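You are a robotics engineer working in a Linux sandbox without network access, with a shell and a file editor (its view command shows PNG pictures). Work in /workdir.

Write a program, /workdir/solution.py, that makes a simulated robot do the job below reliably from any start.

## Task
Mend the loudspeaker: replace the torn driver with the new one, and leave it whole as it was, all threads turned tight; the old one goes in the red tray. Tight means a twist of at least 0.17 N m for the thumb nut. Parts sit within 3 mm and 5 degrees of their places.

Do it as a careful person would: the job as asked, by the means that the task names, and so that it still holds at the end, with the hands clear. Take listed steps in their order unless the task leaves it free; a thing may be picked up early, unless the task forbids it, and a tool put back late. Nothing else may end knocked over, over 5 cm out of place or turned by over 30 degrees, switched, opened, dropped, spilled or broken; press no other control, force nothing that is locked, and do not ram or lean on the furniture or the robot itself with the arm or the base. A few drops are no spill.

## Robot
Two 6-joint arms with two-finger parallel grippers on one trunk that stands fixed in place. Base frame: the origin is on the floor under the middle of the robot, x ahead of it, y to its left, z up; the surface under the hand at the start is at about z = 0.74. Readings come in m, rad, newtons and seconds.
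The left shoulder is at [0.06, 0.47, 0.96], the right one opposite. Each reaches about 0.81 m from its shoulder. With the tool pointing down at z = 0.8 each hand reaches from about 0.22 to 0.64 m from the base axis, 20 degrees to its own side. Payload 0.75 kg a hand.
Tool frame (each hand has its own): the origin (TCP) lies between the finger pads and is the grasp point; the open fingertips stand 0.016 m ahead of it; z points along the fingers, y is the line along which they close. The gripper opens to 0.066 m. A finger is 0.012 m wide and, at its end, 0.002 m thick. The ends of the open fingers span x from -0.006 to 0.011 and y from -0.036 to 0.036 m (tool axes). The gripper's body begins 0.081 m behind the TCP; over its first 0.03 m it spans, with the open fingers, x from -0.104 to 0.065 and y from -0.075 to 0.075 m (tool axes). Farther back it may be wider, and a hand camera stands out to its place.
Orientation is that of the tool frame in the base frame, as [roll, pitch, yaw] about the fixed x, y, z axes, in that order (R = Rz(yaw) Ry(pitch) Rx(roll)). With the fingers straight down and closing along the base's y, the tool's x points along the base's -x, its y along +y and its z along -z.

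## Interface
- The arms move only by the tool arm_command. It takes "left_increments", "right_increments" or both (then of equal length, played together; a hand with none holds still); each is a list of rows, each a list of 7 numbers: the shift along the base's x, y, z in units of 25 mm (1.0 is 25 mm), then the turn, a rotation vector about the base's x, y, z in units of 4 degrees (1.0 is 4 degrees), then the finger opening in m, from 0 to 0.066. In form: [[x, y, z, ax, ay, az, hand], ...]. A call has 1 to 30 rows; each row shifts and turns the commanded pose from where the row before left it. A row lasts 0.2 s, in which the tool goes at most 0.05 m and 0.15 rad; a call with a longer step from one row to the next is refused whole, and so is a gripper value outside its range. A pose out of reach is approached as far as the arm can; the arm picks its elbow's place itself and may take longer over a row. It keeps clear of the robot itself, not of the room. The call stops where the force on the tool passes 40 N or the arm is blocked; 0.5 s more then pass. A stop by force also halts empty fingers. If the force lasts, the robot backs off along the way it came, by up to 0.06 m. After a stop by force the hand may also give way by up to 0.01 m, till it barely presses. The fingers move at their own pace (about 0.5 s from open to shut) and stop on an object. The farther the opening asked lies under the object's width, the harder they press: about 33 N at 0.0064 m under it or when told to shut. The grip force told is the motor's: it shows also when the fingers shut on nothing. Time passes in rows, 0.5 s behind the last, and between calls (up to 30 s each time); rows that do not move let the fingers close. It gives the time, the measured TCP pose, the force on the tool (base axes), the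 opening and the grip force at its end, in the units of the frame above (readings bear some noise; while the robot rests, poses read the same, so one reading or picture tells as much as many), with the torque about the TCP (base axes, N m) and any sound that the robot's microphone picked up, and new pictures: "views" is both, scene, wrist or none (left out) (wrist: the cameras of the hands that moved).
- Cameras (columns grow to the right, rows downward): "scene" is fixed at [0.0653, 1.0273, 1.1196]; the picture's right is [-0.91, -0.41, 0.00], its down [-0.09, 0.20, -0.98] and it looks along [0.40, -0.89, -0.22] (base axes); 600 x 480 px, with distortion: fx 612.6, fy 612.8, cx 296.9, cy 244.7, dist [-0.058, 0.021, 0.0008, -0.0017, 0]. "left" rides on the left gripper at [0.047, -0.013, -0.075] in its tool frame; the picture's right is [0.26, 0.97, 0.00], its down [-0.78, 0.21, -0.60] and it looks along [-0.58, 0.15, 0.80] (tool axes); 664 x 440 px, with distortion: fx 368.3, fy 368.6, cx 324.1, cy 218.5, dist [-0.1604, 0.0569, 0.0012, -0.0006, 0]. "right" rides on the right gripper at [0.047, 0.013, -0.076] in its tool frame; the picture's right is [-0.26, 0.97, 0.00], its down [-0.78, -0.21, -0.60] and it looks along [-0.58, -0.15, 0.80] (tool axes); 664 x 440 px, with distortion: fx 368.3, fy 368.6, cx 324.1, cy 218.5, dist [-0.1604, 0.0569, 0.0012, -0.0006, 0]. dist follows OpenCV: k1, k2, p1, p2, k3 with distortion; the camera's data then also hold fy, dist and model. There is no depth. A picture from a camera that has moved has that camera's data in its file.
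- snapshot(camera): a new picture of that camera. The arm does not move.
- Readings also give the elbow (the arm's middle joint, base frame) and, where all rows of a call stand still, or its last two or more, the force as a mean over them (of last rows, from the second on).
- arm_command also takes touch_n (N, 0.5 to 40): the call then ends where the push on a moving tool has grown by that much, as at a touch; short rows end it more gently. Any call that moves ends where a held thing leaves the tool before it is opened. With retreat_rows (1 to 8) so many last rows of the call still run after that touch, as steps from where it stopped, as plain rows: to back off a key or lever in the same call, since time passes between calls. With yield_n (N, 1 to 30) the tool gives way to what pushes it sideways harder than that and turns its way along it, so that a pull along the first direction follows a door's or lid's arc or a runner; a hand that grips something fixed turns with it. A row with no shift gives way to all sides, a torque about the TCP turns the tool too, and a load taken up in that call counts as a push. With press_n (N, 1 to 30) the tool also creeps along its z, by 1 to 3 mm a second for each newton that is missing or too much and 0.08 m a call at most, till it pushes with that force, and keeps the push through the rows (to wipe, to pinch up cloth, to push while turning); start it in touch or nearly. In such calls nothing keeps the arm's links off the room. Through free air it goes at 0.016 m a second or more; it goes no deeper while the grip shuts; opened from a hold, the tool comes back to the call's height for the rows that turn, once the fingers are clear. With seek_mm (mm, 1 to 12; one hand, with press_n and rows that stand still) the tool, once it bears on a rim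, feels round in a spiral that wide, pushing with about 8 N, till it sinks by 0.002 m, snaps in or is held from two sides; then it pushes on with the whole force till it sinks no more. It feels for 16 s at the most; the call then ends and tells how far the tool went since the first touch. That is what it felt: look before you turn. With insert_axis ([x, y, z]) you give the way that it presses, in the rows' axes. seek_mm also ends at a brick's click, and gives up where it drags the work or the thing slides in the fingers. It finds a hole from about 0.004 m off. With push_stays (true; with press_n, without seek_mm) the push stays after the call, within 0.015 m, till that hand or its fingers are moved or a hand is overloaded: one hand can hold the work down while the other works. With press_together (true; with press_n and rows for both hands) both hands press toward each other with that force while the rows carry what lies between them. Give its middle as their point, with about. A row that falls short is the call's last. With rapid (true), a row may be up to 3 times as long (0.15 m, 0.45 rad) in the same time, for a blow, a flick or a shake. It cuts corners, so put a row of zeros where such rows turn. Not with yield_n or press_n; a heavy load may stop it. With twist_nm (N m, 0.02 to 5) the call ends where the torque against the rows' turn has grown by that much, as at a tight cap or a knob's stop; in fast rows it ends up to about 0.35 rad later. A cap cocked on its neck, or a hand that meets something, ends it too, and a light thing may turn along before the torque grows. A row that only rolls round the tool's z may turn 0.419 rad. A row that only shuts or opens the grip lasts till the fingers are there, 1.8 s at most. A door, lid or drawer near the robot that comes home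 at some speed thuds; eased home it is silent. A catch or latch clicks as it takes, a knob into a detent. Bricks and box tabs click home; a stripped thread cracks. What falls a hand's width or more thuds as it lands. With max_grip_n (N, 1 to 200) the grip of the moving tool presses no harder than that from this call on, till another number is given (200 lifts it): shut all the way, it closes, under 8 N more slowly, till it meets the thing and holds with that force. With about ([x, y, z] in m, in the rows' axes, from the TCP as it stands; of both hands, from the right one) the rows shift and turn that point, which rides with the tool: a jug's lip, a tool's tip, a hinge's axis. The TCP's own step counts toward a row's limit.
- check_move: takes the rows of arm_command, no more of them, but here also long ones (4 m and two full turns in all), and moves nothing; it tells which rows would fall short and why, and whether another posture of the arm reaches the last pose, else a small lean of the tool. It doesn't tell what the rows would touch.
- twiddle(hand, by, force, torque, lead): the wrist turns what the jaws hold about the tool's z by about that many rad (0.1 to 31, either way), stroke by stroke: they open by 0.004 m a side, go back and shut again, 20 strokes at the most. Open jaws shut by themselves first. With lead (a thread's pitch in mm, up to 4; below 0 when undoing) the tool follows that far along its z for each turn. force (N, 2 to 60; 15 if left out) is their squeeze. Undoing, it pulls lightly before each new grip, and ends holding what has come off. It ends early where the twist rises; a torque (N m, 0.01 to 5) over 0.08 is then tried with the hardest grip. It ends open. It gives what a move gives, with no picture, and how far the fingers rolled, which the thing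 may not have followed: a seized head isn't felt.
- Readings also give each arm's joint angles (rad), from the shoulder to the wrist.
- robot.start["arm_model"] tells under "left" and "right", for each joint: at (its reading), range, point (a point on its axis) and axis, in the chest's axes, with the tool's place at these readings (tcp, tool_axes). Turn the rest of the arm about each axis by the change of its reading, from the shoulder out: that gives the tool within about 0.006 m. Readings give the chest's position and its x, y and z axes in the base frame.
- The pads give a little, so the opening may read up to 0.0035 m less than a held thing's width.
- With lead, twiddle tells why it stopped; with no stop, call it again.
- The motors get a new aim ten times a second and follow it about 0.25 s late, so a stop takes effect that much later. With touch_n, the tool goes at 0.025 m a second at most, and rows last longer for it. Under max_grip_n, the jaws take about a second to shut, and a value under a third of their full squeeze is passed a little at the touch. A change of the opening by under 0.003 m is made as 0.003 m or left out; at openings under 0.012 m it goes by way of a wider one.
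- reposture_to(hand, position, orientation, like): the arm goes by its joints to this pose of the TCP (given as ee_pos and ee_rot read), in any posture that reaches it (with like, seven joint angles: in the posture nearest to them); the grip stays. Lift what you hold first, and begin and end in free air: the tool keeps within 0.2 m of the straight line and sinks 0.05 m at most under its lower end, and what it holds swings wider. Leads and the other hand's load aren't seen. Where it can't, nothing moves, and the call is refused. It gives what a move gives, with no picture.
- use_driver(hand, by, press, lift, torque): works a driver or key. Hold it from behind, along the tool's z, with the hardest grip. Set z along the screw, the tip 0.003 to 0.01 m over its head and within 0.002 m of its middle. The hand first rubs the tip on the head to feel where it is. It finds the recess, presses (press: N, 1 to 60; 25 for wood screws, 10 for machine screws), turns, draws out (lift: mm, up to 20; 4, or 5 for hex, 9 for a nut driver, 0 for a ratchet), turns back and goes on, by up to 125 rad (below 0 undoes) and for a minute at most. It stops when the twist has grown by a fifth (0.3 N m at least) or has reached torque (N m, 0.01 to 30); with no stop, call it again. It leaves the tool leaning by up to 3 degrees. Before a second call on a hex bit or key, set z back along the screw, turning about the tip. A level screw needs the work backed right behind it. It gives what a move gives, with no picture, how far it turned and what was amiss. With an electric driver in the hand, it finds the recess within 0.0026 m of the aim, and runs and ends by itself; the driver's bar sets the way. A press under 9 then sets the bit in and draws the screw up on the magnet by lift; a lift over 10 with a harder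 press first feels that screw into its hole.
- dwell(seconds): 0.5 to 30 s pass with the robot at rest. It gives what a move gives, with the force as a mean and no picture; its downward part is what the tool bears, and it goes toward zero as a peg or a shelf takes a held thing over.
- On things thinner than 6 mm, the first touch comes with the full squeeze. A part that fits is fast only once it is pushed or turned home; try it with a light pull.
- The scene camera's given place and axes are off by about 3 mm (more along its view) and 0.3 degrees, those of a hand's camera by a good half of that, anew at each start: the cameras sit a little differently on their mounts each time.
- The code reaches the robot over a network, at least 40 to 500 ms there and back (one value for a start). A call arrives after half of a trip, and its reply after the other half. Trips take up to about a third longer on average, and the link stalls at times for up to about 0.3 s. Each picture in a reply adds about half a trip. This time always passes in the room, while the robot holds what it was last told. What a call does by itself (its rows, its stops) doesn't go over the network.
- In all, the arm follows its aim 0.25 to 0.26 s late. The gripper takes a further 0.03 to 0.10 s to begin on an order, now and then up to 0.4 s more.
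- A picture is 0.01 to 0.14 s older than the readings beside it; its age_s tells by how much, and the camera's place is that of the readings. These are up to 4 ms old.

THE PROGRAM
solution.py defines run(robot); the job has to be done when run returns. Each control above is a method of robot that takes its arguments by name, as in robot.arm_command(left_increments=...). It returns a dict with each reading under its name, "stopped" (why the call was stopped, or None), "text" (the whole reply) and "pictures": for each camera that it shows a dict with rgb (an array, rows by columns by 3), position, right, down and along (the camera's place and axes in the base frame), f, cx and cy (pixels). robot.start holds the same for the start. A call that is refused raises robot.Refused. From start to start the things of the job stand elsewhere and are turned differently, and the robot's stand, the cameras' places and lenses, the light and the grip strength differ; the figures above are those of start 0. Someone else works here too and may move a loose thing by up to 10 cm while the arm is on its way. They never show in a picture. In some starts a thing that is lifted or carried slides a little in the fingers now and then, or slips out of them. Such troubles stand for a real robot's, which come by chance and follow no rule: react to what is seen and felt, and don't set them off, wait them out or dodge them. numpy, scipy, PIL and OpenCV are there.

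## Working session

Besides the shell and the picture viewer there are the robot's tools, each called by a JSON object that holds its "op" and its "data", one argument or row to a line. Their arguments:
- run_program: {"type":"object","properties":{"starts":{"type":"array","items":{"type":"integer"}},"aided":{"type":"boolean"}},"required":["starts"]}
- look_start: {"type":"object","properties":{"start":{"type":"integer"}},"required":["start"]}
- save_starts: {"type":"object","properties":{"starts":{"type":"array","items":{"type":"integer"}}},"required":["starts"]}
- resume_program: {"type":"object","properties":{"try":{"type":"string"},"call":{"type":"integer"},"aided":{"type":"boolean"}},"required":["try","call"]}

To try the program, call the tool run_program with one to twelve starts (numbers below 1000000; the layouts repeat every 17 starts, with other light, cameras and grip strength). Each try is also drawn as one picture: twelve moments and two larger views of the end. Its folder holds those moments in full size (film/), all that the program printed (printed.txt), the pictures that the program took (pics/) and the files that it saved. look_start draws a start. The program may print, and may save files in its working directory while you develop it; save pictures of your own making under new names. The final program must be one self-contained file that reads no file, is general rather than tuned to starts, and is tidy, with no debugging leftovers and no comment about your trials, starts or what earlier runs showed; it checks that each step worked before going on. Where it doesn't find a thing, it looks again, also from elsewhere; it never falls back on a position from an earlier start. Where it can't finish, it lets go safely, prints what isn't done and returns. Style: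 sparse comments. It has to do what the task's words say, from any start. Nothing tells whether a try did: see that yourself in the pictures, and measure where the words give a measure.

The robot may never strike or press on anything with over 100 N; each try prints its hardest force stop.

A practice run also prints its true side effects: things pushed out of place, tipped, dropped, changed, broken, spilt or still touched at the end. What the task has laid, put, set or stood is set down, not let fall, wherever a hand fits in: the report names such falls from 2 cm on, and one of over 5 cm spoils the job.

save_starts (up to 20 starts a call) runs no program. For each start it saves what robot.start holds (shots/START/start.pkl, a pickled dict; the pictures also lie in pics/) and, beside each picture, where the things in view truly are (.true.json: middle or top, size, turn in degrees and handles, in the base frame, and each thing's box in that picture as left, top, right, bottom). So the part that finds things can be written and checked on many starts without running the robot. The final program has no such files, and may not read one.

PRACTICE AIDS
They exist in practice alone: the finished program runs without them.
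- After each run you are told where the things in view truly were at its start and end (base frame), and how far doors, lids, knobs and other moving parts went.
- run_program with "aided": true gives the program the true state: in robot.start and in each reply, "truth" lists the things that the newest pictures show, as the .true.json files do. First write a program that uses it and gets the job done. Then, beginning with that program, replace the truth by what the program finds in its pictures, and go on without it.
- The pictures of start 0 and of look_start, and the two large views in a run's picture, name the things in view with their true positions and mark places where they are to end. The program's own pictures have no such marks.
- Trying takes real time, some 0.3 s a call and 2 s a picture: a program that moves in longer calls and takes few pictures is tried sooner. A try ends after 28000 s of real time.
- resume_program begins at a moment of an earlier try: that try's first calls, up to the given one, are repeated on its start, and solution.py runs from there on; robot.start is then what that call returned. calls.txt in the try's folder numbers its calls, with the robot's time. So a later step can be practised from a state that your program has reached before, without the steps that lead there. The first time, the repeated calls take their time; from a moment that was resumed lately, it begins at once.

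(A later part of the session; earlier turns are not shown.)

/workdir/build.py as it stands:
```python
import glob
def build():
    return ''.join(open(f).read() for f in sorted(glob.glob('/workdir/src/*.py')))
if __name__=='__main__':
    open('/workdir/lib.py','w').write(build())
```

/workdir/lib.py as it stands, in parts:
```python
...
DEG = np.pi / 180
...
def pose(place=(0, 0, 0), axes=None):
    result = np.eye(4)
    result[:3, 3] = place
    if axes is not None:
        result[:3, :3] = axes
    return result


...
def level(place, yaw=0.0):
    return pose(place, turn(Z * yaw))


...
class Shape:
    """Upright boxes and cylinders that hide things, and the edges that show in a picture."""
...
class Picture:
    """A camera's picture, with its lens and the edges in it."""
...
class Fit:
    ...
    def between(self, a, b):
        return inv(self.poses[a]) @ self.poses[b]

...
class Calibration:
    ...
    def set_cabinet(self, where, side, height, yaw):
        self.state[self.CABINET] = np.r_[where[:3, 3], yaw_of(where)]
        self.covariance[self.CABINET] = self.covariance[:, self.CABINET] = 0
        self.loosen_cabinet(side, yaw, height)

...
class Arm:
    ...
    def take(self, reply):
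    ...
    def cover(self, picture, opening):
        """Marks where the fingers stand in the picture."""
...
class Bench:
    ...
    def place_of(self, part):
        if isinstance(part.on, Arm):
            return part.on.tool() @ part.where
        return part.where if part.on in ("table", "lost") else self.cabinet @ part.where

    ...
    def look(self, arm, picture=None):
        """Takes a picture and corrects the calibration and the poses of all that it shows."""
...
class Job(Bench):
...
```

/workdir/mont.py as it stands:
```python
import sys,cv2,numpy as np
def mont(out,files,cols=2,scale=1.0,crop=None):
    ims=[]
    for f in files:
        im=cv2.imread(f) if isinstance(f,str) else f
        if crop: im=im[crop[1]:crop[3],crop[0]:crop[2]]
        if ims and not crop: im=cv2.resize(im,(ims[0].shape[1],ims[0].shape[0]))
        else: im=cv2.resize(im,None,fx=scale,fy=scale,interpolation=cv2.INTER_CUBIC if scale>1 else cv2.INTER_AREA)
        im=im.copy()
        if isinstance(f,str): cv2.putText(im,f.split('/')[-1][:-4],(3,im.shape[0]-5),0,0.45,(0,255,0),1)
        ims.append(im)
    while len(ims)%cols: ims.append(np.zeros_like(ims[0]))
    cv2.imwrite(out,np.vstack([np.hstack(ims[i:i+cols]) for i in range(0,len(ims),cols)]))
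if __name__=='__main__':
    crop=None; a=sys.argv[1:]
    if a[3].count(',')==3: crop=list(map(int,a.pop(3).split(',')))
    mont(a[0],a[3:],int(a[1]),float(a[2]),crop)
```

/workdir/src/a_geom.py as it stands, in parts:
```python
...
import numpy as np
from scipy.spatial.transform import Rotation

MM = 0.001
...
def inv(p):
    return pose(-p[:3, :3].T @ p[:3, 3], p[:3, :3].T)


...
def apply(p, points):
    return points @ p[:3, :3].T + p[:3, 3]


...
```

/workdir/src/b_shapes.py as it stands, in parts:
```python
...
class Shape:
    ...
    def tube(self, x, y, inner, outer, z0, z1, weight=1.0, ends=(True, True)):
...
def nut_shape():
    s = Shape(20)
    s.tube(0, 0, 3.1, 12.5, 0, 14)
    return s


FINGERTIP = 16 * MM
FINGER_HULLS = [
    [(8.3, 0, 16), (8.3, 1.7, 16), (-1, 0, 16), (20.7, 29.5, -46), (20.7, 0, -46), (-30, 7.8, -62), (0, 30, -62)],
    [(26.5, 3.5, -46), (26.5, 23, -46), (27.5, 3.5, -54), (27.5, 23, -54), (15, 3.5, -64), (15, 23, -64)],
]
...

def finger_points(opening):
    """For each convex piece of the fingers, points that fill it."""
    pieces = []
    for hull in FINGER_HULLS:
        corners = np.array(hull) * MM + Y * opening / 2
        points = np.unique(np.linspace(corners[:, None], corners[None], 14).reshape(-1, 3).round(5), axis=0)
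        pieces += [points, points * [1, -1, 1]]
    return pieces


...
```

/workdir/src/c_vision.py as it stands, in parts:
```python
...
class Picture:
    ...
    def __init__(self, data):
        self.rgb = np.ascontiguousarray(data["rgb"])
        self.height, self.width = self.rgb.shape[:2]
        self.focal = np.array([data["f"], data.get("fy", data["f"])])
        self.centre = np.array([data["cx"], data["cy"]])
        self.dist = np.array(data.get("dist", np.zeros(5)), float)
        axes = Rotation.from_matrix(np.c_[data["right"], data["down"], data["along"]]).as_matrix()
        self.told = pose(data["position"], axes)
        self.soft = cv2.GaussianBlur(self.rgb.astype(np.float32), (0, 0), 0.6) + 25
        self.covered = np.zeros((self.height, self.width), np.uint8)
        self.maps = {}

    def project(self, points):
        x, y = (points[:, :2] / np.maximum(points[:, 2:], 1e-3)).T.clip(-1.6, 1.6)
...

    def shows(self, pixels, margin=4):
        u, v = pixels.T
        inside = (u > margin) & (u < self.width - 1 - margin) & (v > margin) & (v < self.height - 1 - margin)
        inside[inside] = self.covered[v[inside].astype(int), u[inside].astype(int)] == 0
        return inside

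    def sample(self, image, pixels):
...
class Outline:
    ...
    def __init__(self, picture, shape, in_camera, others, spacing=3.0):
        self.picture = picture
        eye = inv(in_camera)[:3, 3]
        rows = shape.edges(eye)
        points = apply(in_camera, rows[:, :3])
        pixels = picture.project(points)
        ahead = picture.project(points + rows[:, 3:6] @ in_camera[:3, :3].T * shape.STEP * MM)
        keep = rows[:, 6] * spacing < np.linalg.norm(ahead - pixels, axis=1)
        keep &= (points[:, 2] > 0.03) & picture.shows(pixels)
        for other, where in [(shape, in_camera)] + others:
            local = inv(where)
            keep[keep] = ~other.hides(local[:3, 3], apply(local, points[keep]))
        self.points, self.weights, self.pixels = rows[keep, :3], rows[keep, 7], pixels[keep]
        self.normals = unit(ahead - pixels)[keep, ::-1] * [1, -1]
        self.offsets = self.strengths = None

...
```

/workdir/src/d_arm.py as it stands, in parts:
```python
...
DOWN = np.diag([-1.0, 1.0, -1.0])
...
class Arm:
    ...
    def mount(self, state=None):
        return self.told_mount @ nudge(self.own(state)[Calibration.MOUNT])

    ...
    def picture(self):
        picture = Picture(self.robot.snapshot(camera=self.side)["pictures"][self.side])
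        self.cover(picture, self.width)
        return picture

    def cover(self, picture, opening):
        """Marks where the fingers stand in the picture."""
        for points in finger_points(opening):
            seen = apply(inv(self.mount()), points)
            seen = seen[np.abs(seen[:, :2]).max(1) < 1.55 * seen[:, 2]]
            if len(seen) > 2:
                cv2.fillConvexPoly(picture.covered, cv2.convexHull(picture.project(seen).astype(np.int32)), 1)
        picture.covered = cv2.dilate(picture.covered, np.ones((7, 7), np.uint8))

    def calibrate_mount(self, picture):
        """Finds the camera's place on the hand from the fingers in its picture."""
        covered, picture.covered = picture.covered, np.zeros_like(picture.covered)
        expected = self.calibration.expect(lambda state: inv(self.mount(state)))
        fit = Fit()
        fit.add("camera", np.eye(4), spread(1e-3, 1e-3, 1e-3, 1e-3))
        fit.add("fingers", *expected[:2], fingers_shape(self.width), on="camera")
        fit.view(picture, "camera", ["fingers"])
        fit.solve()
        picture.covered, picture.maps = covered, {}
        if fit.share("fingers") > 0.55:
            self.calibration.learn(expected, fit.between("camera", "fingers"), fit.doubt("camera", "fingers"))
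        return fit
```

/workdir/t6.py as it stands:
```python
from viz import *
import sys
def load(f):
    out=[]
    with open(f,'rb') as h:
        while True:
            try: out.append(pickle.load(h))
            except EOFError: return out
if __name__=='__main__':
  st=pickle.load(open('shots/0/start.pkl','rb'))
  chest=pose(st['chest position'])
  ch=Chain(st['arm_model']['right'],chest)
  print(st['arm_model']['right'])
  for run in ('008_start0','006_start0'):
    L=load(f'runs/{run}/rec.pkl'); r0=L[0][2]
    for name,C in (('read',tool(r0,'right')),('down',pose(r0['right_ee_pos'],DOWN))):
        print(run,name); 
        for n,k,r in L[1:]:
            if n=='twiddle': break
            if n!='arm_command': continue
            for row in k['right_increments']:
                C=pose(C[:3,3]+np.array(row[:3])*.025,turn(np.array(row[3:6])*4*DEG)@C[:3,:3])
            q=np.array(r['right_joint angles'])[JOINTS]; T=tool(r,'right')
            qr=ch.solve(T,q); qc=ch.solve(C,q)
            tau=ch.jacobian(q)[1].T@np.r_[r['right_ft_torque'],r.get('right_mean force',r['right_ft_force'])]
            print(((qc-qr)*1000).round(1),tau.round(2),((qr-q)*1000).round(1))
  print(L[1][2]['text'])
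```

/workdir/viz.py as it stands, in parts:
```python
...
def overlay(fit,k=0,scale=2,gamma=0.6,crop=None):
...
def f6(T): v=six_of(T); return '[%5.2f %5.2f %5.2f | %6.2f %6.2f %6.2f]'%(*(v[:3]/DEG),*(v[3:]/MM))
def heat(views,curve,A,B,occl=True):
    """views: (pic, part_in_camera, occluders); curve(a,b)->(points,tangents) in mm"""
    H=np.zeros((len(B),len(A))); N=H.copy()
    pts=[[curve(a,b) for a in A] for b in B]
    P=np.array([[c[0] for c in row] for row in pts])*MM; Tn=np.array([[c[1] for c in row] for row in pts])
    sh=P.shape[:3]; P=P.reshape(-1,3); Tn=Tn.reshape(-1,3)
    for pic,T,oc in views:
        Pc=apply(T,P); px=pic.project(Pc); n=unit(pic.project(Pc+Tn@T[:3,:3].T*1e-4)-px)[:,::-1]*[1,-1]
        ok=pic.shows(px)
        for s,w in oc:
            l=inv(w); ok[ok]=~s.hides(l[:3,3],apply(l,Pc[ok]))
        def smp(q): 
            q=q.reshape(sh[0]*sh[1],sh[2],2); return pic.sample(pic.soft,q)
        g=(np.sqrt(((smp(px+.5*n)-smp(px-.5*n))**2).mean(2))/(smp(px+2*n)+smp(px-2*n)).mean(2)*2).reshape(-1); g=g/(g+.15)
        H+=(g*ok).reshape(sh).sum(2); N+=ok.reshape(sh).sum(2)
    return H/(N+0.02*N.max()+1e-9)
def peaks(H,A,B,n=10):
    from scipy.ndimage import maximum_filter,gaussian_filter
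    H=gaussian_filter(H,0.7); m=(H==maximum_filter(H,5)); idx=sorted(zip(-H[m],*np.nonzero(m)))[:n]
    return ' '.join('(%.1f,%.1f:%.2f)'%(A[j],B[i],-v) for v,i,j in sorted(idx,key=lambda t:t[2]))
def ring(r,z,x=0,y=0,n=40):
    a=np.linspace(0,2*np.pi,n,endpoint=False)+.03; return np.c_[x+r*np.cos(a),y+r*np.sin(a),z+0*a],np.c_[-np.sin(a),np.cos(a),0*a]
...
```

View /workdir/v/a.png

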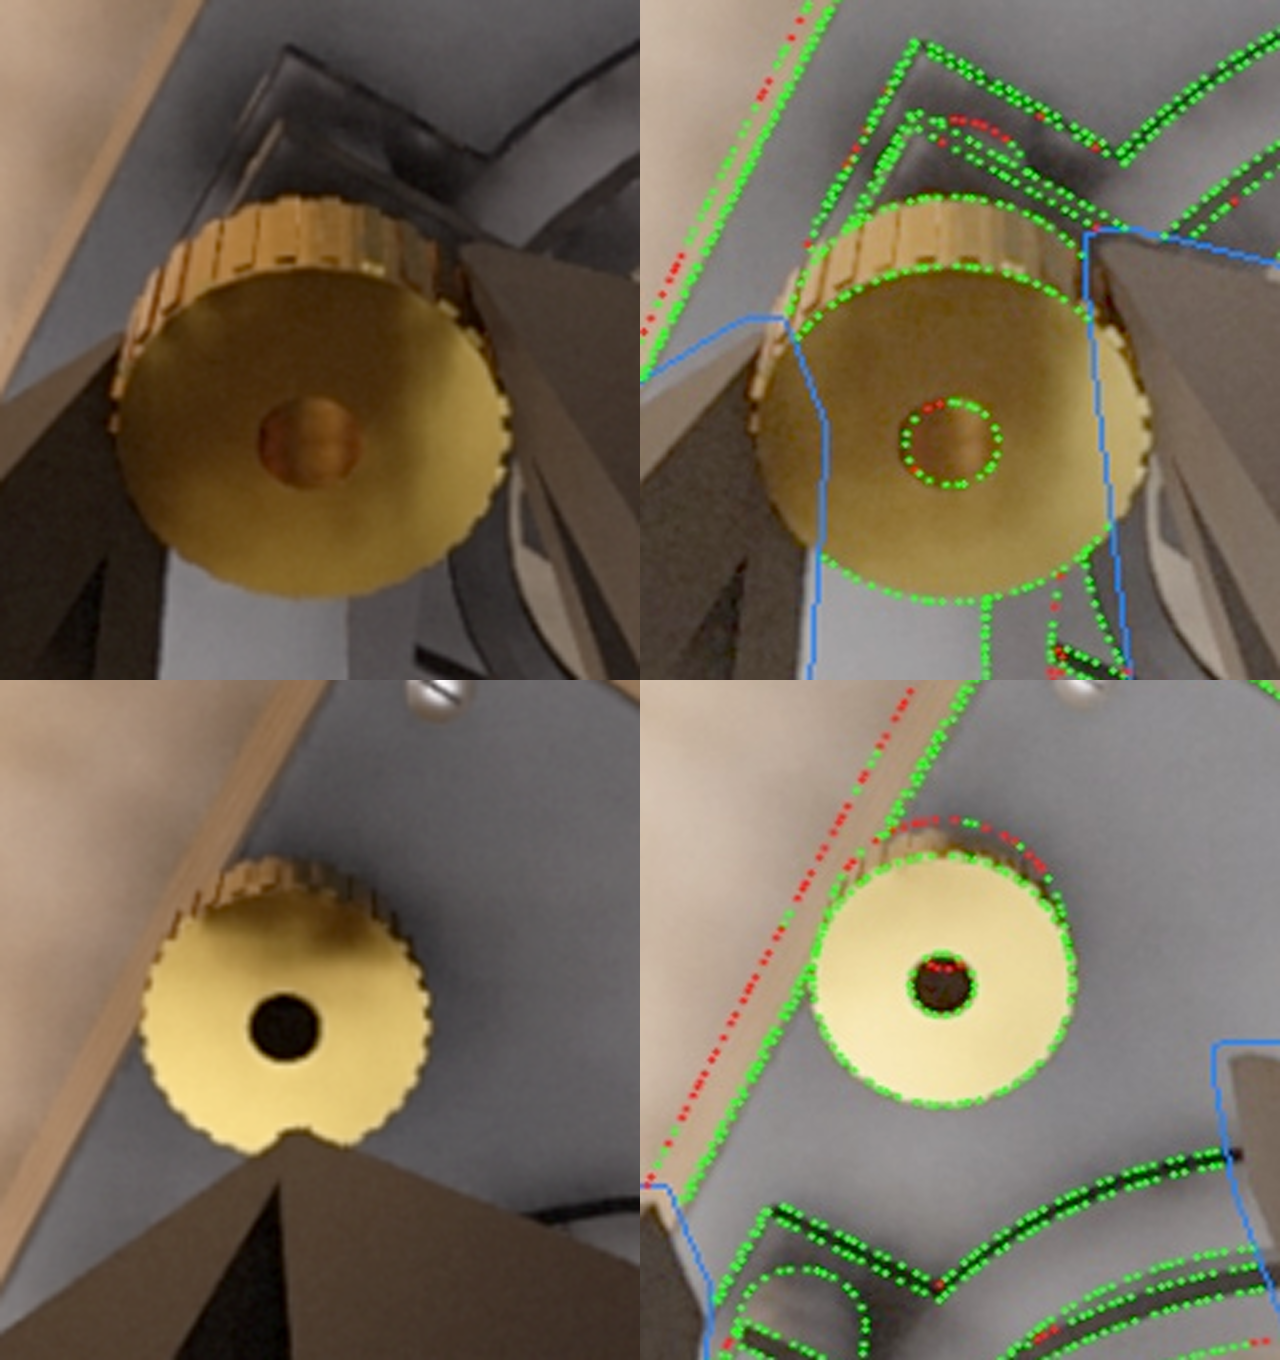

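```bash
cd /workdir; python3 - <<'E'
import pickle
from t6 import *
L=load('runs/014_start0/rec.pkl')
for t in L[0][2]['truth']: print(t)
print([ (i,n) for i,(n,k,r) in enumerate(L) if n=='snapshot'])
for t in L[2][2]['truth']: print(t)
E
grep -n "look\|TRUTH\|CHECK" runs/013_start0/log.txt | cut -c1-170 | head -50
```

```text
{'name': 'new driver', 'centre': [0.364, -0.266, 0.774], 'size': [0.154, 0.112, 0.068], 'yaw': -99.0, 'tilt': 0, 'foot_top_z': [0.74, 0.808]}
{'name': 'spacer sleeve', 'centre': [0.41, 0.067, 0.865], 'size': [0.015, 0.015, 0.022], 'yaw': -90.0, 'tilt': 0, 'foot_top_z': [0.854, 0.876]}
{'name': 'spacer sleeve', 'centre': [0.41, -0.067, 0.865], 'size': [0.015, 0.015, 0.022], 'yaw': -90.0, 'tilt': 0, 'foot_top_z': [0.854, 0.876]}
{'name': 'speaker guard', 'centre': [0.41, 0.0, 0.885], 'size': [0.154, 0.112, 0.018], 'yaw': -90.0, 'tilt': 0, 'foot_top_z': [0.876, 0.894]}
{'name': 'thumb nut', 'centre': [0.41, 0.067, 0.888], 'size': [0.025, 0.025, 0.014], 'yaw': -90.0, 'tilt': 0, 'foot_top_z': [0.881, 0.895]}
{'name': 'thumb nut', 'centre': [0.364, -0.073, 0.857], 'size': [0.025, 0.025, 0.014], 'yaw': -85.0, 'tilt': 0, 'foot_top_z': [0.85, 0.864]}
{'name': 'torn driver', 'centre': [0.41, 0.0, 0.836], 'size': [0.154, 0.112, 0.068], 'yaw': -90.0, 'tilt': 0, 'foot_top_z': [0.802, 0.87]}
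{'name': 'red tray', 'top': [0.393, 0.32, 0.745], 'size': [0.186, 0.156], 'yaw': -109.0}
{'name': 'loudspeaker cabinet', 'centre': [0.41, 0.0, 0.816], 'size': [0.17, 0.17, 0.153], 'yaw': -90.0, 'tilt': 0, 'foot_top_z': [0.74, 0.893]}
{'name': 'red tray', 'centre': [0.393, 0.32, 0.754], 'size': [0.2, 0.17, 0.028], 'yaw': -109.0, 'tilt': 0, 'foot_top_z': [0.74, 0.768]}
{'name': 'fittings tray', 'centre': [0.375, -0.1, 0.578], 'size': [0.27, 0.26, 0.017], 'yaw': -90.0, 'tilt': 0, 'foot_top_z': [0.57, 0.587]}
{'name': 'loudspeaker leaflet', 'centre': [0.637, 0.403, 0.873], 'size': [0.42, 0.193, 0.265], 'yaw': -90.0, 'tilt': 0, 'foot_top_z': [0.74, 1.005]}
{'name': 'valve tray', 'centre': [0.375, 0.195, 0.579], 'size': [0.27, 0.26, 0.019], 'yaw': -90.0, 'tilt': 0, 'foot_top_z': [0.57, 0.589]}
[(2, 'snapshot'), (8, 'snapshot'), (12, 'snapshot'), (14, 'snapshot'), (22, 'snapshot'), (24, 'snapshot'), (26, 'snapshot'), (35, 'snapshot'), (39, 'snapshot'), (41, 'snapshot'), (46, 'snapshot'), (50, 'snapshot'), (53, 'snapshot'), (56, 'snapshot'), (58, 'snapshot'), (61, 'snapshot'), (63, 'snapshot'), (65, 'snapshot'), (96, 'snapshot')]
{'name': 'new driver', 'centre': [0.364, -0.266, 0.774], 'size': [0.154, 0.112, 0.068], 'yaw': -99.0, 'tilt': 0, 'foot_top_z': [0.74, 0.808]}
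{'name': 'spacer sleeve', 'centre': [0.41, 0.067, 0.865], 'size': [0.015, 0.015, 0.022], 'yaw': -90.0, 'tilt': 0, 'foot_top_z': [0.854, 0.876]}
{'name': 'spacer sleeve', 'centre': [0.41, -0.067, 0.865], 'size': [0.015, 0.015, 0.022], 'yaw': -90.0, 'tilt': 0, 'foot_top_z': [0.854, 0.876]}
{'name': 'speaker guard', 'centre': [0.41, 0.0, 0.885], 'size': [0.154, 0.112, 0.018], 'yaw': -90.0, 'tilt': 0, 'foot_top_z': [0.876, 0.894]}
{'name': 'thumb nut', 'centre': [0.41, 0.067, 0.888], 'size': [0.025, 0.025, 0.014], 'yaw': -90.0, 'tilt': 0, 'foot_top_z': [0.881, 0.895]}
{'name': 'thumb nut', 'centre': [0.364, -0.073, 0.857], 'size': [0.025, 0.025, 0.014], 'yaw': -85.0, 'tilt': 0, 'foot_top_z': [0.85, 0.864]}
{'name': 'torn driver', 'centre': [0.41, 0.0, 0.836], 'size': [0.154, 0.112, 0.068], 'yaw': -90.0, 'tilt': 0, 'foot_top_z': [0.802, 0.87]}
{'name': 'red tray', 'top': [0.393, 0.32, 0.745], 'size': [0.186, 0.156], 'yaw': -109.0}
{'name': 'loudspeaker cabinet', 'centre': [0.41, 0.0, 0.816], 'size': [0.17, 0.17, 0.153], 'yaw': -90.0, 'tilt': 0, 'foot_top_z': [0.74, 0.893]}
{'name': 'red tray', 'centre': [0.393, 0.32, 0.754], 'size': [0.2, 0.17, 0.028], 'yaw': -109.0, 'tilt': 0, 'foot_top_z': [0.74, 0.768]}
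{'name': 'fittings tray', 'centre': [0.375, -0.1, 0.578], 'size': [0.27, 0.26, 0.017], 'yaw': -90.0, 'tilt': 0, 'foot_top_z': [0.57, 0.587]}
{'name': 'loudspeaker leaflet', 'centre': [0.637, 0.403, 0.873], 'size': [0.42, 0.193, 0.265], 'yaw': -90.0, 'tilt': 0, 'foot_top_z': [0.74, 1.005]}
{'name': 'valve tray', 'centre': [0.375, 0.195, 0.579], 'size': [0.27, 0.26, 0.019], 'yaw': -90.0, 'tilt': 0, 'foot_top_z': [0.57, 0.589]}
5:  look #4 r 1.9s cab 0.70/332 jump [ 0.32  1.46 -1.32 |  -1.11  -1.57   1.46] rn:0.69/112 rs:0.48/14 gg:0.74/505 td:0.73/297
8:  look #6 r 1.1s cab 0.64/338 jump [ 0.06 -0.01  0.03 |  -0.35   0.30  -0.15] rn:0.60/141 rs:0.62/16 gg:0.71/560 td:0.71/343
15:  look #11 r 1.9s cab 0.80/204 jump [ 0.31  0.23  0.11 |  -0.22   0.60   0.54] rn:0.58/170 gg:0.70/836 td:0.72/372
18:  look #14 r 1.8s cab 0.81/200 jump [-0.05 -0.02  0.12 |  -0.19  -0.56  -0.10] rn:0.60/169 gg:0.71/844 td:0.73/364
21:  look #17 r 1.8s cab 0.81/196 jump [-0.11  0.08 -0.09 |   0.19   0.38  -0.05] rn:0.61/169 gg:0.71/835 td:0.74/358
24:  look #20 r 1.8s cab 0.82/191 jump [-0.04  0.03  0.08 |   0.21  -0.21  -0.14] rn:0.61/170 gg:0.71/848 td:0.74/365
27:     TRUTH thumb nut [0.41, 0.067, 0.888] -90.0 0
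28:     TRUTH thumb nut [0.41, -0.067, 0.894] -101.0 0
29:=== CHECKPOINT undone at call 22, wall 97 {'reposture_to': 3, 'arm_command': 84, 'snapshot': 8}
33:  look #24 r 1.5s cab 0.77/291 jump [ 0.02 -0.05 -0.19 |  -0.07  -0.53  -0.06] rn:0.61/145 rs:0.36/10 gg:0.70/717 td:0.72/410
44:  look #31 r 1.9s cab 0.74/282 jump [ 0.01 -0.00  0.06 |   0.20  -0.35  -0.11] rn:0.65/111 rs:0.52/12 gg:0.67/605 td:0.70/337 
48:  look #33 r 1.2s cab 0.63/276 jump [ 0.18 -0.01  0.21 |  -0.23  -0.39   0.28] ln:0.81/5 rn:0.62/111 gg:0.76/390 td:0.76/127 
60:  look #40 r 1.5s cab 0.63/238 jump [ 0.06 -0.04  0.08 |   0.00  -0.06   0.39] ln:0.65/62 rn:0.77/81 ls:0.44/17 gg:0.75/747 td:0.77/311
61:     TRUTH thumb nut [0.41, 0.067, 0.888] -90.0 0
62:     TRUTH thumb nut [0.364, -0.073, 0.857] -85.0 0
63:     TRUTH loudspeaker cabinet [0.41, 0.0, 0.816] -90.0 0
64:=== CHECKPOINT parked at call 40, wall 125 {'reposture_to': 3, 'arm_command': 104, 'snapshot': 13}
68:  look #42 r 1.6s cab 0.62/386 jump [ 0.06 -0.00  0.06 |   0.36   0.44  -0.29] rn:0.68/118 rs:0.66/21 gg:0.74/676 td:0.79/255
78:  look #48 r 1.8s cab 0.63/451 jump [ 0.09 -0.07 -0.18 |  -0.28  -0.04   0.74] rn:0.09/44 gg:0.01/4 td:0.77/91 
```

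```bash
cd /workdir; cat > rep.py <<'E'
from t6 import *
import lib
class Dummy:
    def __init__(s,start): s.start=dec(start)
def dec(r):
    r=dict(r); r['pictures']={c:dict(p,rgb=cv2.imdecode(p['rgb'],1)) for c,p in r.get('pictures',{}).items()}; return r
def truth(r,name): return [t for t in r['truth'] if name in t['name'] and 'centre' in t]
def fresh(L):
    b=Job(Dummy(L[0][2])); c=truth(L[0][2],'cabinet')[0]
    b.calibration.set_cabinet(level((*c['centre'][:2],.85),(c['yaw']+90)*DEG),.0005,.0003,.003); return b
def steps(b,L,first=0):
    """yields (n, arm, picture) for each snapshot"""
    for i,(name,k,r) in enumerate(L):
        if i==0: continue
        if name=='snapshot':
            if k['camera']=='scene': continue
            arm=b.arms[k['camera']=='right']; p=Picture(dec(r)['pictures'][k['camera']]); arm.cover(p,arm.width); yield i+first,arm,p
        else:
            h=k.get('hand') or next((x[:-11] for x in k if x.endswith('_increments')),None)
            if h: b.arms[h=='right'].take(r)
E
cat > t8.py <<'E'
from rep import *
L=load('runs/013_start0/rec.pkl'); b=fresh(L); V=[]
for n,arm,p in steps(b,L):
    if n>6: break
    f=b.look(arm,p); T=f.between('camera','cabinet')@pose((0,-.067,.031)); print(n,f6(b.nuts[1].where))
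    p.covered[:]=0; V.append((p,T,[])); cv2.imwrite(f'v/n{n}.png',overlay(f,scale=4,crop=(230,40,410,260)))
A=np.arange(2,14.5,.1);B=np.arange(-1,16,.1)
for v in V:
    H=heat([v],lambda r,z:ring(r,z),A,B); print(peaks(H,A,B,8))
H=heat(V,lambda r,z:ring(r,z),A,B); print(peaks(H,A,B,8))
E
python3 t8.py; python3 mont.py v/a.png 2 1 v/n4.png v/n6.png
```

```text
4 [ 0.01  0.03  0.00 |  -0.00 -67.00  30.96]
6 [ 0.09  0.02  0.00 |  -0.02 -67.01  31.04]
(2.0,12.8:0.71) (3.1,14.7:0.67) (3.3,13.8:0.68) (7.7,1.6:0.30) (8.0,2.7:0.29) (10.8,-0.5:0.35) (12.6,13.7:0.64) (14.4,10.1:0.39)
(2.0,12.9:0.73) (2.4,12.0:0.63) (3.1,14.9:0.69) (3.3,14.0:0.70) (10.6,-1.0:0.31) (11.1,0.3:0.33) (12.6,13.8:0.57) (14.4,10.7:0.32)
(2.0,12.8:0.72) (3.0,14.9:0.68) (3.3,14.0:0.69) (7.7,1.9:0.29) (10.9,-0.0:0.33) (12.6,13.8:0.60) (12.6,4.8:0.29) (14.4,10.5:0.35)
```

View /workdir/v/a.png

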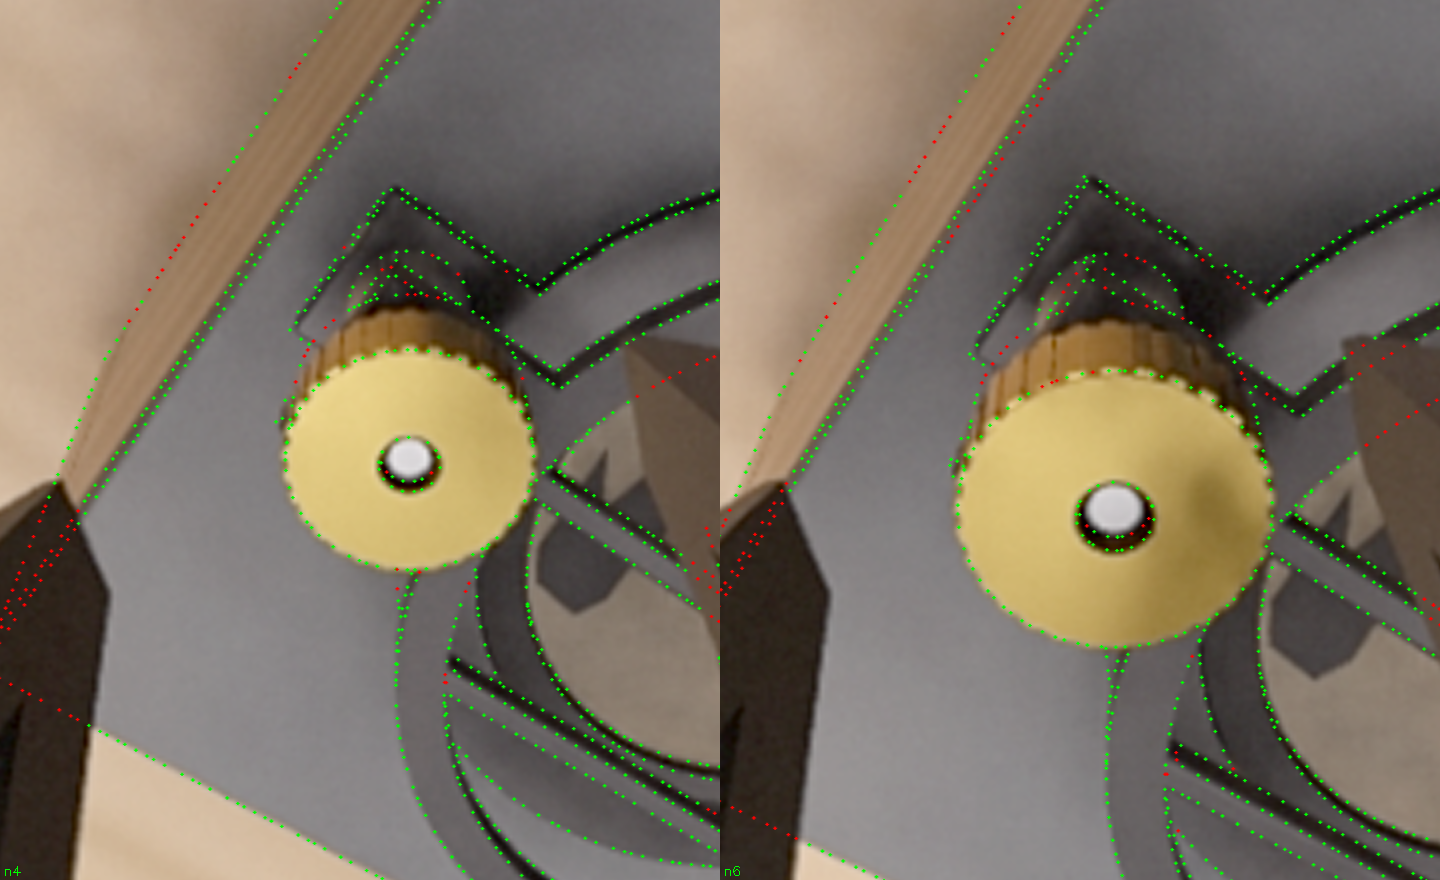

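```bash
cd /workdir; ls runs/014_start0/film runs/013_start0/film; python3 - <<'E'
import cv2,json,glob
import numpy as np
ims=[]
for s in (16,10,15):
    t=json.load(open(f'shots/{s}/pics/000_scene.true.json'))
    t=t if isinstance(t,list) else t.get('things',t)
    b=[x for x in t if 'cabinet' in x['name']][0]; print(b)
    l,tp,r,bt=[int(v) for v in b['box']] if 'box' in b else [0]*4
    im=cv2.imread(f'shots/{s}/pics/000_scene.png')[tp-15:tp+55,l:l+130]
    ims.append(cv2.resize(im,None,fx=7,fy=7,interpolation=cv2.INTER_CUBIC))
cv2.imwrite('v/a.png',np.vstack(ims[:2]))
E
```

```text
runs/013_start0/film:
00_0s.png
01_5s.png
02_18s.png
03_26s.png
04_40s.png
05_47s.png
06_62s.png
07_69s.png
08_79s.png
09_85s.png
10_98s.png
11_99s.png

runs/014_start0/film:
00_0s.png
01_18s.png
02_33s.png
03_55s.png
04_74s.png
05_91s.png
06_104s.png
07_123s.png
08_151s.png
09_177s.png
10_202s.png
11_227s.png
{'name': 'loudspeaker cabinet', 'centre': [0.46, 0.1, 0.816], 'size': [0.17, 0.17, 0.153], 'yaw': -90.0, 'tilt': 0, 'foot_top_z': [0.74, 0.893], 'box': [282, 171, 391, 278]}
{'name': 'loudspeaker cabinet', 'centre': [0.41, 0.05, 0.816], 'size': [0.17, 0.17, 0.153], 'yaw': -90.0, 'tilt': 0, 'foot_top_z': [0.74, 0.893], 'box': [320, 182, 431, 293]}
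{'name': 'loudspeaker cabinet', 'centre': [0.46, 0.05, 0.816], 'size': [0.17, 0.17, 0.153], 'yaw': -90.0, 'tilt': 0, 'foot_top_z': [0.74, 0.893], 'box': [299, 219, 437, 354]}
```

View /workdir/v/a.png

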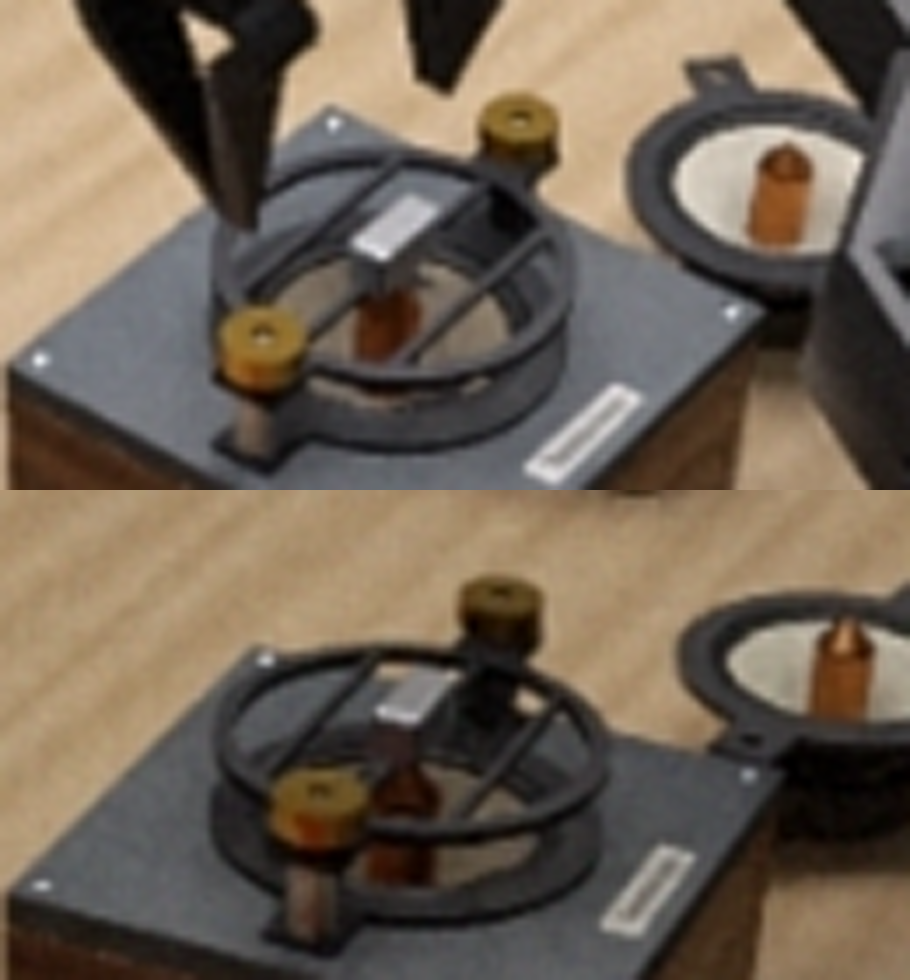

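```bash
cd /workdir; python3 - <<'E'
import re
def sub(f,a,b,n=1):
    s=open(f).read(); assert a in s,(f,a); open(f,'w').write(s.replace(a,b,n))
sub('src/b_shapes.py','''    s.tube(0, 0, 3.1, 12.5, 0, 14)
''','''    s.tube(0, 0, 3.3, 12.6, 4.8, 14)
    s.tube(0, 0, 3.3, 7, 0, 4.8, weight=0)
''')
sub('src/a_geom.py','from scipy.spatial.transform','from scipy.spatial import ConvexHull\nfrom scipy.spatial.transform')
sub('src/c_vision.py','''        self.maps = {}

    def project''','''        self.maps, self.mount, self.fingers = {}, None, []

    def project''')
sub('src/c_vision.py','''    def shows(self, pixels, margin=4):
        u, v = pixels.T
        inside = (u > margin) & (u < self.width - 1 - margin) & (v > margin) & (v < self.height - 1 - margin)
        inside[inside] = self.covered[v[inside].astype(int), u[inside].astype(int)] == 0
        return inside
''','''    def cover(self, mount, opening):
        """Marks where the fingers stand in the picture."""
        self.mount = mount
        for points in finger_points(opening):
            seen = apply(inv(mount), points)
            seen = seen[np.abs(seen[:, :2]).max(1) < 1.55 * seen[:, 2]]
            if len(seen) > 2:
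                cv2.fillConvexPoly(self.covered, cv2.convexHull(self.project(seen).astype(np.int32)), 1)
        self.covered = cv2.dilate(self.covered, np.ones((7, 7), np.uint8))
        self.fingers = [ConvexHull(apply(inv(mount), piece)).equations for piece in finger_corners(opening + 2 * MM)]

    def shows(self, points, margin=4):
        u, v = self.project(points).T
        inside = (u > margin) & (u < self.width - 1 - margin) & (v > margin) & (v < self.height - 1 - margin)
        inside &= points[:, 2] > 0.03
        clear = self.covered[(v * inside).astype(int), (u * inside).astype(int)] == 0
        if self.fingers:
            between = inside & ~clear & (apply(self.mount, points)[:, 2] < FINGERTIP)
            for planes in self.fingers:
                rate = points[between] @ planes[:, :3].T + 1e-12
                at = -planes[:, 3] / rate
                between[between] = np.where(rate < 0, at, 0).max(1) > np.where(rate > 0, at, 1).min(1)
            clear |= between
        return inside & clear
''')
sub('src/c_vision.py','''        keep &= (points[:, 2] > 0.03) & picture.shows(pixels)
''','''        keep[keep] = picture.shows(points[keep])
''')
sub('src/b_shapes.py','''def finger_points(opening):
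    """For each convex piece of the fingers, points that fill it."""
    pieces = []
    for hull in FINGER_HULLS:
        corners = np.array(hull) * MM + Y * opening / 2
        points = np.unique(np.linspace(corners[:, None], corners[None], 14).reshape(-1, 3).round(5), axis=0)
        pieces += [points, points * [1, -1, 1]]
    return pieces
''','''def finger_corners(opening):
    return [(np.array(hull) * MM + Y * opening / 2) * [1, side, 1] for hull in FINGER_HULLS for side in (1, -1)]


def finger_points(opening):
    """For each convex piece of the fingers, points that fill it."""
    return [np.unique(np.linspace(corners[:, None], corners[None], 14).reshape(-1, 3).round(5), axis=0)
            for corners in finger_corners(opening)]
''')
s=open('src/d_arm.py').read()
i=s.index('    def cover(self'); j=s.index('    def calibrate_mount')
s=s[:i]+s[j:]
s=s.replace("self.cover(picture, self.width)","picture.cover(self.mount(), self.width)")
s=s.replace("        covered, picture.covered = picture.covered, np.zeros_like(picture.covered)\n","").replace("        picture.covered, picture.maps = covered, {}\n","")
open('src/d_arm.py','w').write(s)
sub('rep.py','arm.cover(p,arm.width)','p.cover(arm.mount(),arm.width)')
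sub('viz.py','ok=pic.shows(px)','ok=pic.shows(Pc)')
E
python3 build.py
cat > t8.py <<'E'
from rep import *
L=load('runs/014_start0/rec.pkl'); n0,b=pickle.load(open('runs/013_start0/ck_parked.pkl','rb'))
for p in b.nuts: p.shape=nut_shape()
nut=b.nuts[1]; R=b.arms[1]
for n,arm,p in steps(b,L,n0):
    if n>81: break
    if n==48: nut.where=pose((-.047,-.076,0))
    if n==62:
        nut.on=R; nut.where=pose((.0025,0,.019),DOWN)
    f=b.look(arm,p); print(n,'%.2f/%d'%(nut.share,nut.sought),f6(nut.where@pose(axes=DOWN)) if nut.on is R else '',f6(inv(b.cabinet)@b.place_of(nut)),truth(L[n-n0][2],'nut')[-1]['centre'])
    cv2.imwrite(f'v/n{n}.png',overlay(f,scale=4,crop=(240,70,400,240)))
E
python3 t8.py; python3 mont.py v/a.png 2 1 v/n62.png v/n79.png
```

```text
42 0.74/122  [-0.02  0.01 60.31 | -46.14 -71.15  -0.17] [0.364, -0.073, 0.857]
48 0.66/121  [-0.06  0.07 -0.00 | -46.85 -74.51  -0.13] [0.363, -0.076, 0.857]
52 0.78/99  [-0.02 -0.00 -0.00 | -47.21 -75.27  -0.07] [0.363, -0.076, 0.857]
54 0.71/123  [-0.05  0.04  0.00 | -46.81 -74.54  -0.15] [0.363, -0.076, 0.857]
62 0.65/159 [-0.24  3.28 -0.00 |   3.73  -0.07  17.88] [-1.29  3.29 45.65 | -47.18 -74.74  58.75] [0.363, -0.076, 0.916]
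64 0.65/159 [-0.25  3.53 -0.00 |   3.93  -0.05  17.66] [-2.15  6.42 44.82 |  -2.29 -70.31  62.18] [0.409, -0.071, 0.919]
66 0.65/159 [-0.48  3.64  0.02 |   4.07   0.04  17.43] [-1.59  7.07 44.75 |  -4.01 -68.62  62.36] [0.407, -0.069, 0.919]
75 0.65/158 [-0.57  3.58  0.02 |   4.04   0.03  17.46] [-0.53  6.88 45.03 |  -2.26 -69.06  43.70] [0.409, -0.07, 0.9]
79 0.65/158 [-0.69  3.57  0.03 |   4.02   0.05  17.49] [ 0.02  7.01 44.78 |  -2.09 -68.72  43.56] [0.409, -0.069, 0.9]
81 0.64/158 [-0.79  2.98  0.03 |   3.53   0.06  18.15] [ 0.20  2.84 -114.44 |   4.32 -62.67  42.21] [0.415, -0.063, 0.9]
```

View /workdir/v/a.png

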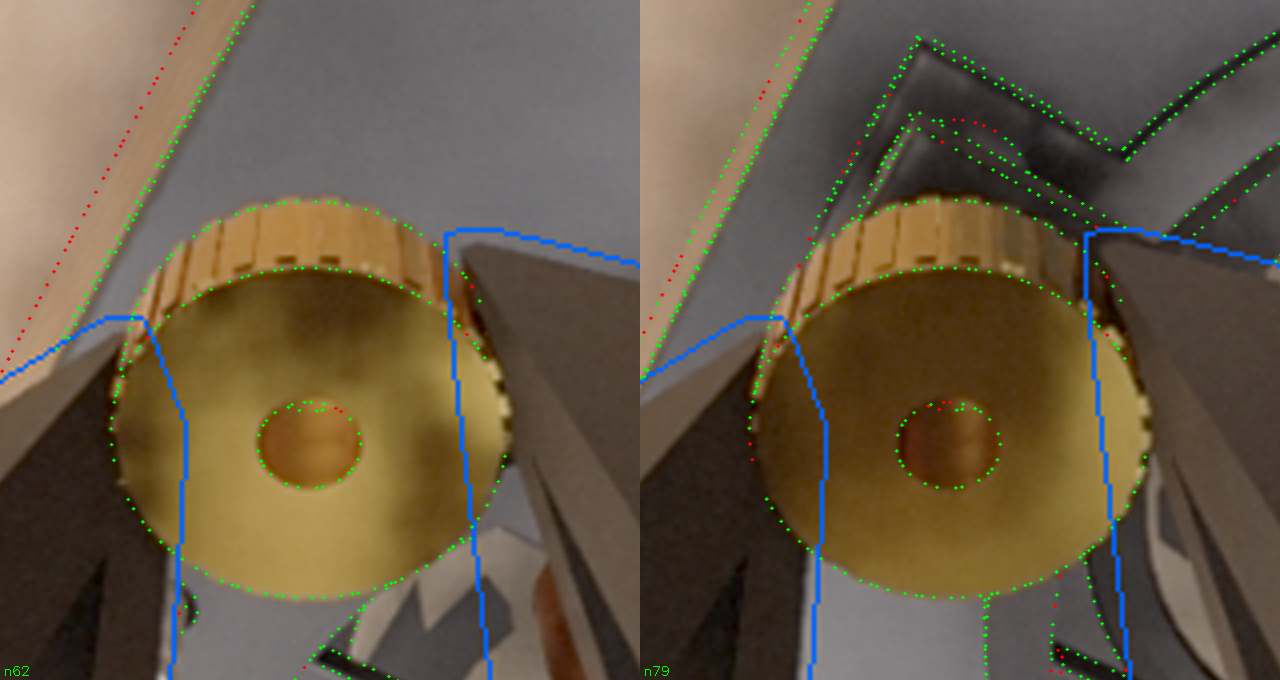

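```bash
cd /workdir; cat > t8.py <<'E'
from rep import *
L=load('runs/014_start0/rec.pkl'); L3=load('runs/013_start0/rec.pkl')
def shape(rt,rr,z0,z1,w=1):
    s=Shape(20); s.tube(0,0,3.3,rt,z1,14,ends=(False,True)); s.tube(0,0,3.3,rr,z0,z1,ends=(True,False),weight=w); s.tube(0,0,3.3,7,0,z0,weight=0); return s
for par in [(12.5,12.8,5,13.5),(12.4,12.8,5,13.3),(12.5,12.9,5.3,13.0),(12.5,12.7,4.5,13.5)]:
  print(par)
  n0,b=pickle.load(open('runs/013_start0/ck_parked.pkl','rb'))
  for p in b.nuts: p.shape=shape(*par)
  nut=b.nuts[1]; R=b.arms[1]
  for n,arm,p in steps(b,L,n0):
    if n>81: break
    if n in(42,52,64,75): continue
    if n==48: nut.where=pose((-.047,-.076,0))
    if n==62:
        nut.on=R; nut.where=pose((.0025,0,.019),DOWN)
    f=b.look(arm,p); t=truth(L[n-n0][2],'nut')[-1]; print(n,'%.2f/%d'%(nut.share,nut.sought),f6(nut.where@pose(axes=DOWN)) if nut.on is R else '',f6(inv(b.cabinet)@b.place_of(nut)@pose((0,0,.007))),t['centre'],t['tilt'])
    cv2.imwrite(f'v/n{n}.png',overlay(f,scale=4,crop=(240,70,400,240)))
E
python3 t8.py
```

```text
(12.5, 12.8, 5, 13.5)
48 0.65/121  [-0.02 -0.03 -0.00 | -46.77 -74.47   6.90] [0.363, -0.076, 0.857] 0
54 0.70/122  [ 0.01 -0.10  0.00 | -46.74 -74.49   6.91] [0.363, -0.076, 0.857] 0
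62 0.68/160 [-0.12  2.05  0.01 |   3.31  -0.11  18.11] [-0.94  2.09 45.64 | -46.67 -74.25  65.50] [0.363, -0.076, 0.916] 0
66 0.67/159 [ 0.04  2.33  0.01 |   3.44  -0.07  18.02] [-1.60  5.65 44.79 |  -2.94 -67.82  68.77] [0.407, -0.069, 0.919] 4
79 0.68/160 [ 0.13  2.36  0.00 |   3.44  -0.12  18.02] [-0.31  5.56 44.83 |  -0.97 -68.13  50.04] [0.409, -0.069, 0.9] 3
81 0.66/159 [-0.41  1.78  0.02 |   3.20  -0.06  18.26] [-1.24  2.43 -114.41 |   4.34 -63.03  49.17] [0.415, -0.063, 0.9] 3
(12.4, 12.8, 5, 13.3)
48 0.64/120  [-0.00 -0.06 -0.00 | -46.83 -74.51   6.98] [0.363, -0.076, 0.857] 0
54 0.68/121  [ 0.04 -0.14 -0.00 | -46.78 -74.51   7.05] [0.363, -0.076, 0.857] 0
62 0.67/160 [ 0.09  1.42  0.01 |   3.31  -0.11  17.86] [-0.88  1.41 45.63 | -46.73 -74.29  65.72] [0.363, -0.076, 0.916] 0
66 0.68/159 [ 0.31  1.77  0.01 |   3.43  -0.08  17.80] [-1.59  5.00 44.81 |  -2.98 -67.89  68.90] [0.407, -0.069, 0.919] 4
79 0.68/160 [ 0.35  1.75  0.01 |   3.47  -0.10  17.73] [-0.28  4.89 44.82 |  -1.06 -68.18  50.32] [0.409, -0.069, 0.9] 3
81 0.67/161 [-0.16  1.41  0.02 |   3.29  -0.07  17.94] [-1.77  2.45 -114.41 |   4.44 -62.92  49.48] [0.415, -0.063, 0.9] 3
(12.5, 12.9, 5.3, 13.0)
48 0.65/121  [-0.02 -0.02 -0.00 | -46.77 -74.48   6.90] [0.363, -0.076, 0.857] 0
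54 0.69/121  [ 0.02 -0.08  0.00 | -46.76 -74.48   6.92] [0.363, -0.076, 0.857] 0
62 0.67/161 [-0.22  1.86  0.01 |   3.22  -0.09  18.19] [-0.77  1.95 45.64 | -46.63 -74.20  65.42] [0.363, -0.076, 0.916] 0
66 0.66/160 [-0.06  2.20  0.01 |   3.37  -0.05  18.09] [-1.42  5.56 44.80 |  -2.91 -67.82  68.63] [0.407, -0.069, 0.919] 4
79 0.67/161 [-0.05  2.16  0.01 |   3.35  -0.08  18.10] [-0.06  5.43 44.81 |  -0.95 -68.08  49.95] [0.409, -0.069, 0.9] 3
81 0.66/159 [-0.54  1.58  0.02 |   3.07  -0.05  18.43] [-1.36  2.18 -114.41 |   4.29 -63.13  49.00] [0.415, -0.063, 0.9] 3
(12.5, 12.7, 4.5, 13.5)
48 0.66/121  [-0.04 -0.04 -0.00 | -46.77 -74.48   6.90] [0.363, -0.076, 0.857] 0
54 0.71/122  [ 0.02 -0.09  0.00 | -46.76 -74.47   6.92] [0.363, -0.076, 0.857] 0
62 0.68/159 [ 0.09  1.90  0.01 |   3.22  -0.20  18.22] [-1.09  1.87 45.64 | -46.57 -74.24  65.39] [0.363, -0.076, 0.916] 0
66 0.67/162 [ 0.48  2.20 -0.00 |   3.34  -0.21  18.12] [-1.93  5.34 44.83 |  -2.82 -67.87  68.60] [0.407, -0.069, 0.919] 4
79 0.68/162 [ 0.52  2.19 -0.01 |   3.34  -0.25  18.12] [-0.61  5.24 44.84 |  -0.87 -68.14  49.92] [0.409, -0.069, 0.9] 3
81 0.67/159 [-0.16  1.78  0.02 |   3.10  -0.12  18.42] [-1.41  2.69 -114.41 |   4.26 -63.11  49.02] [0.415, -0.063, 0.9] 3
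```

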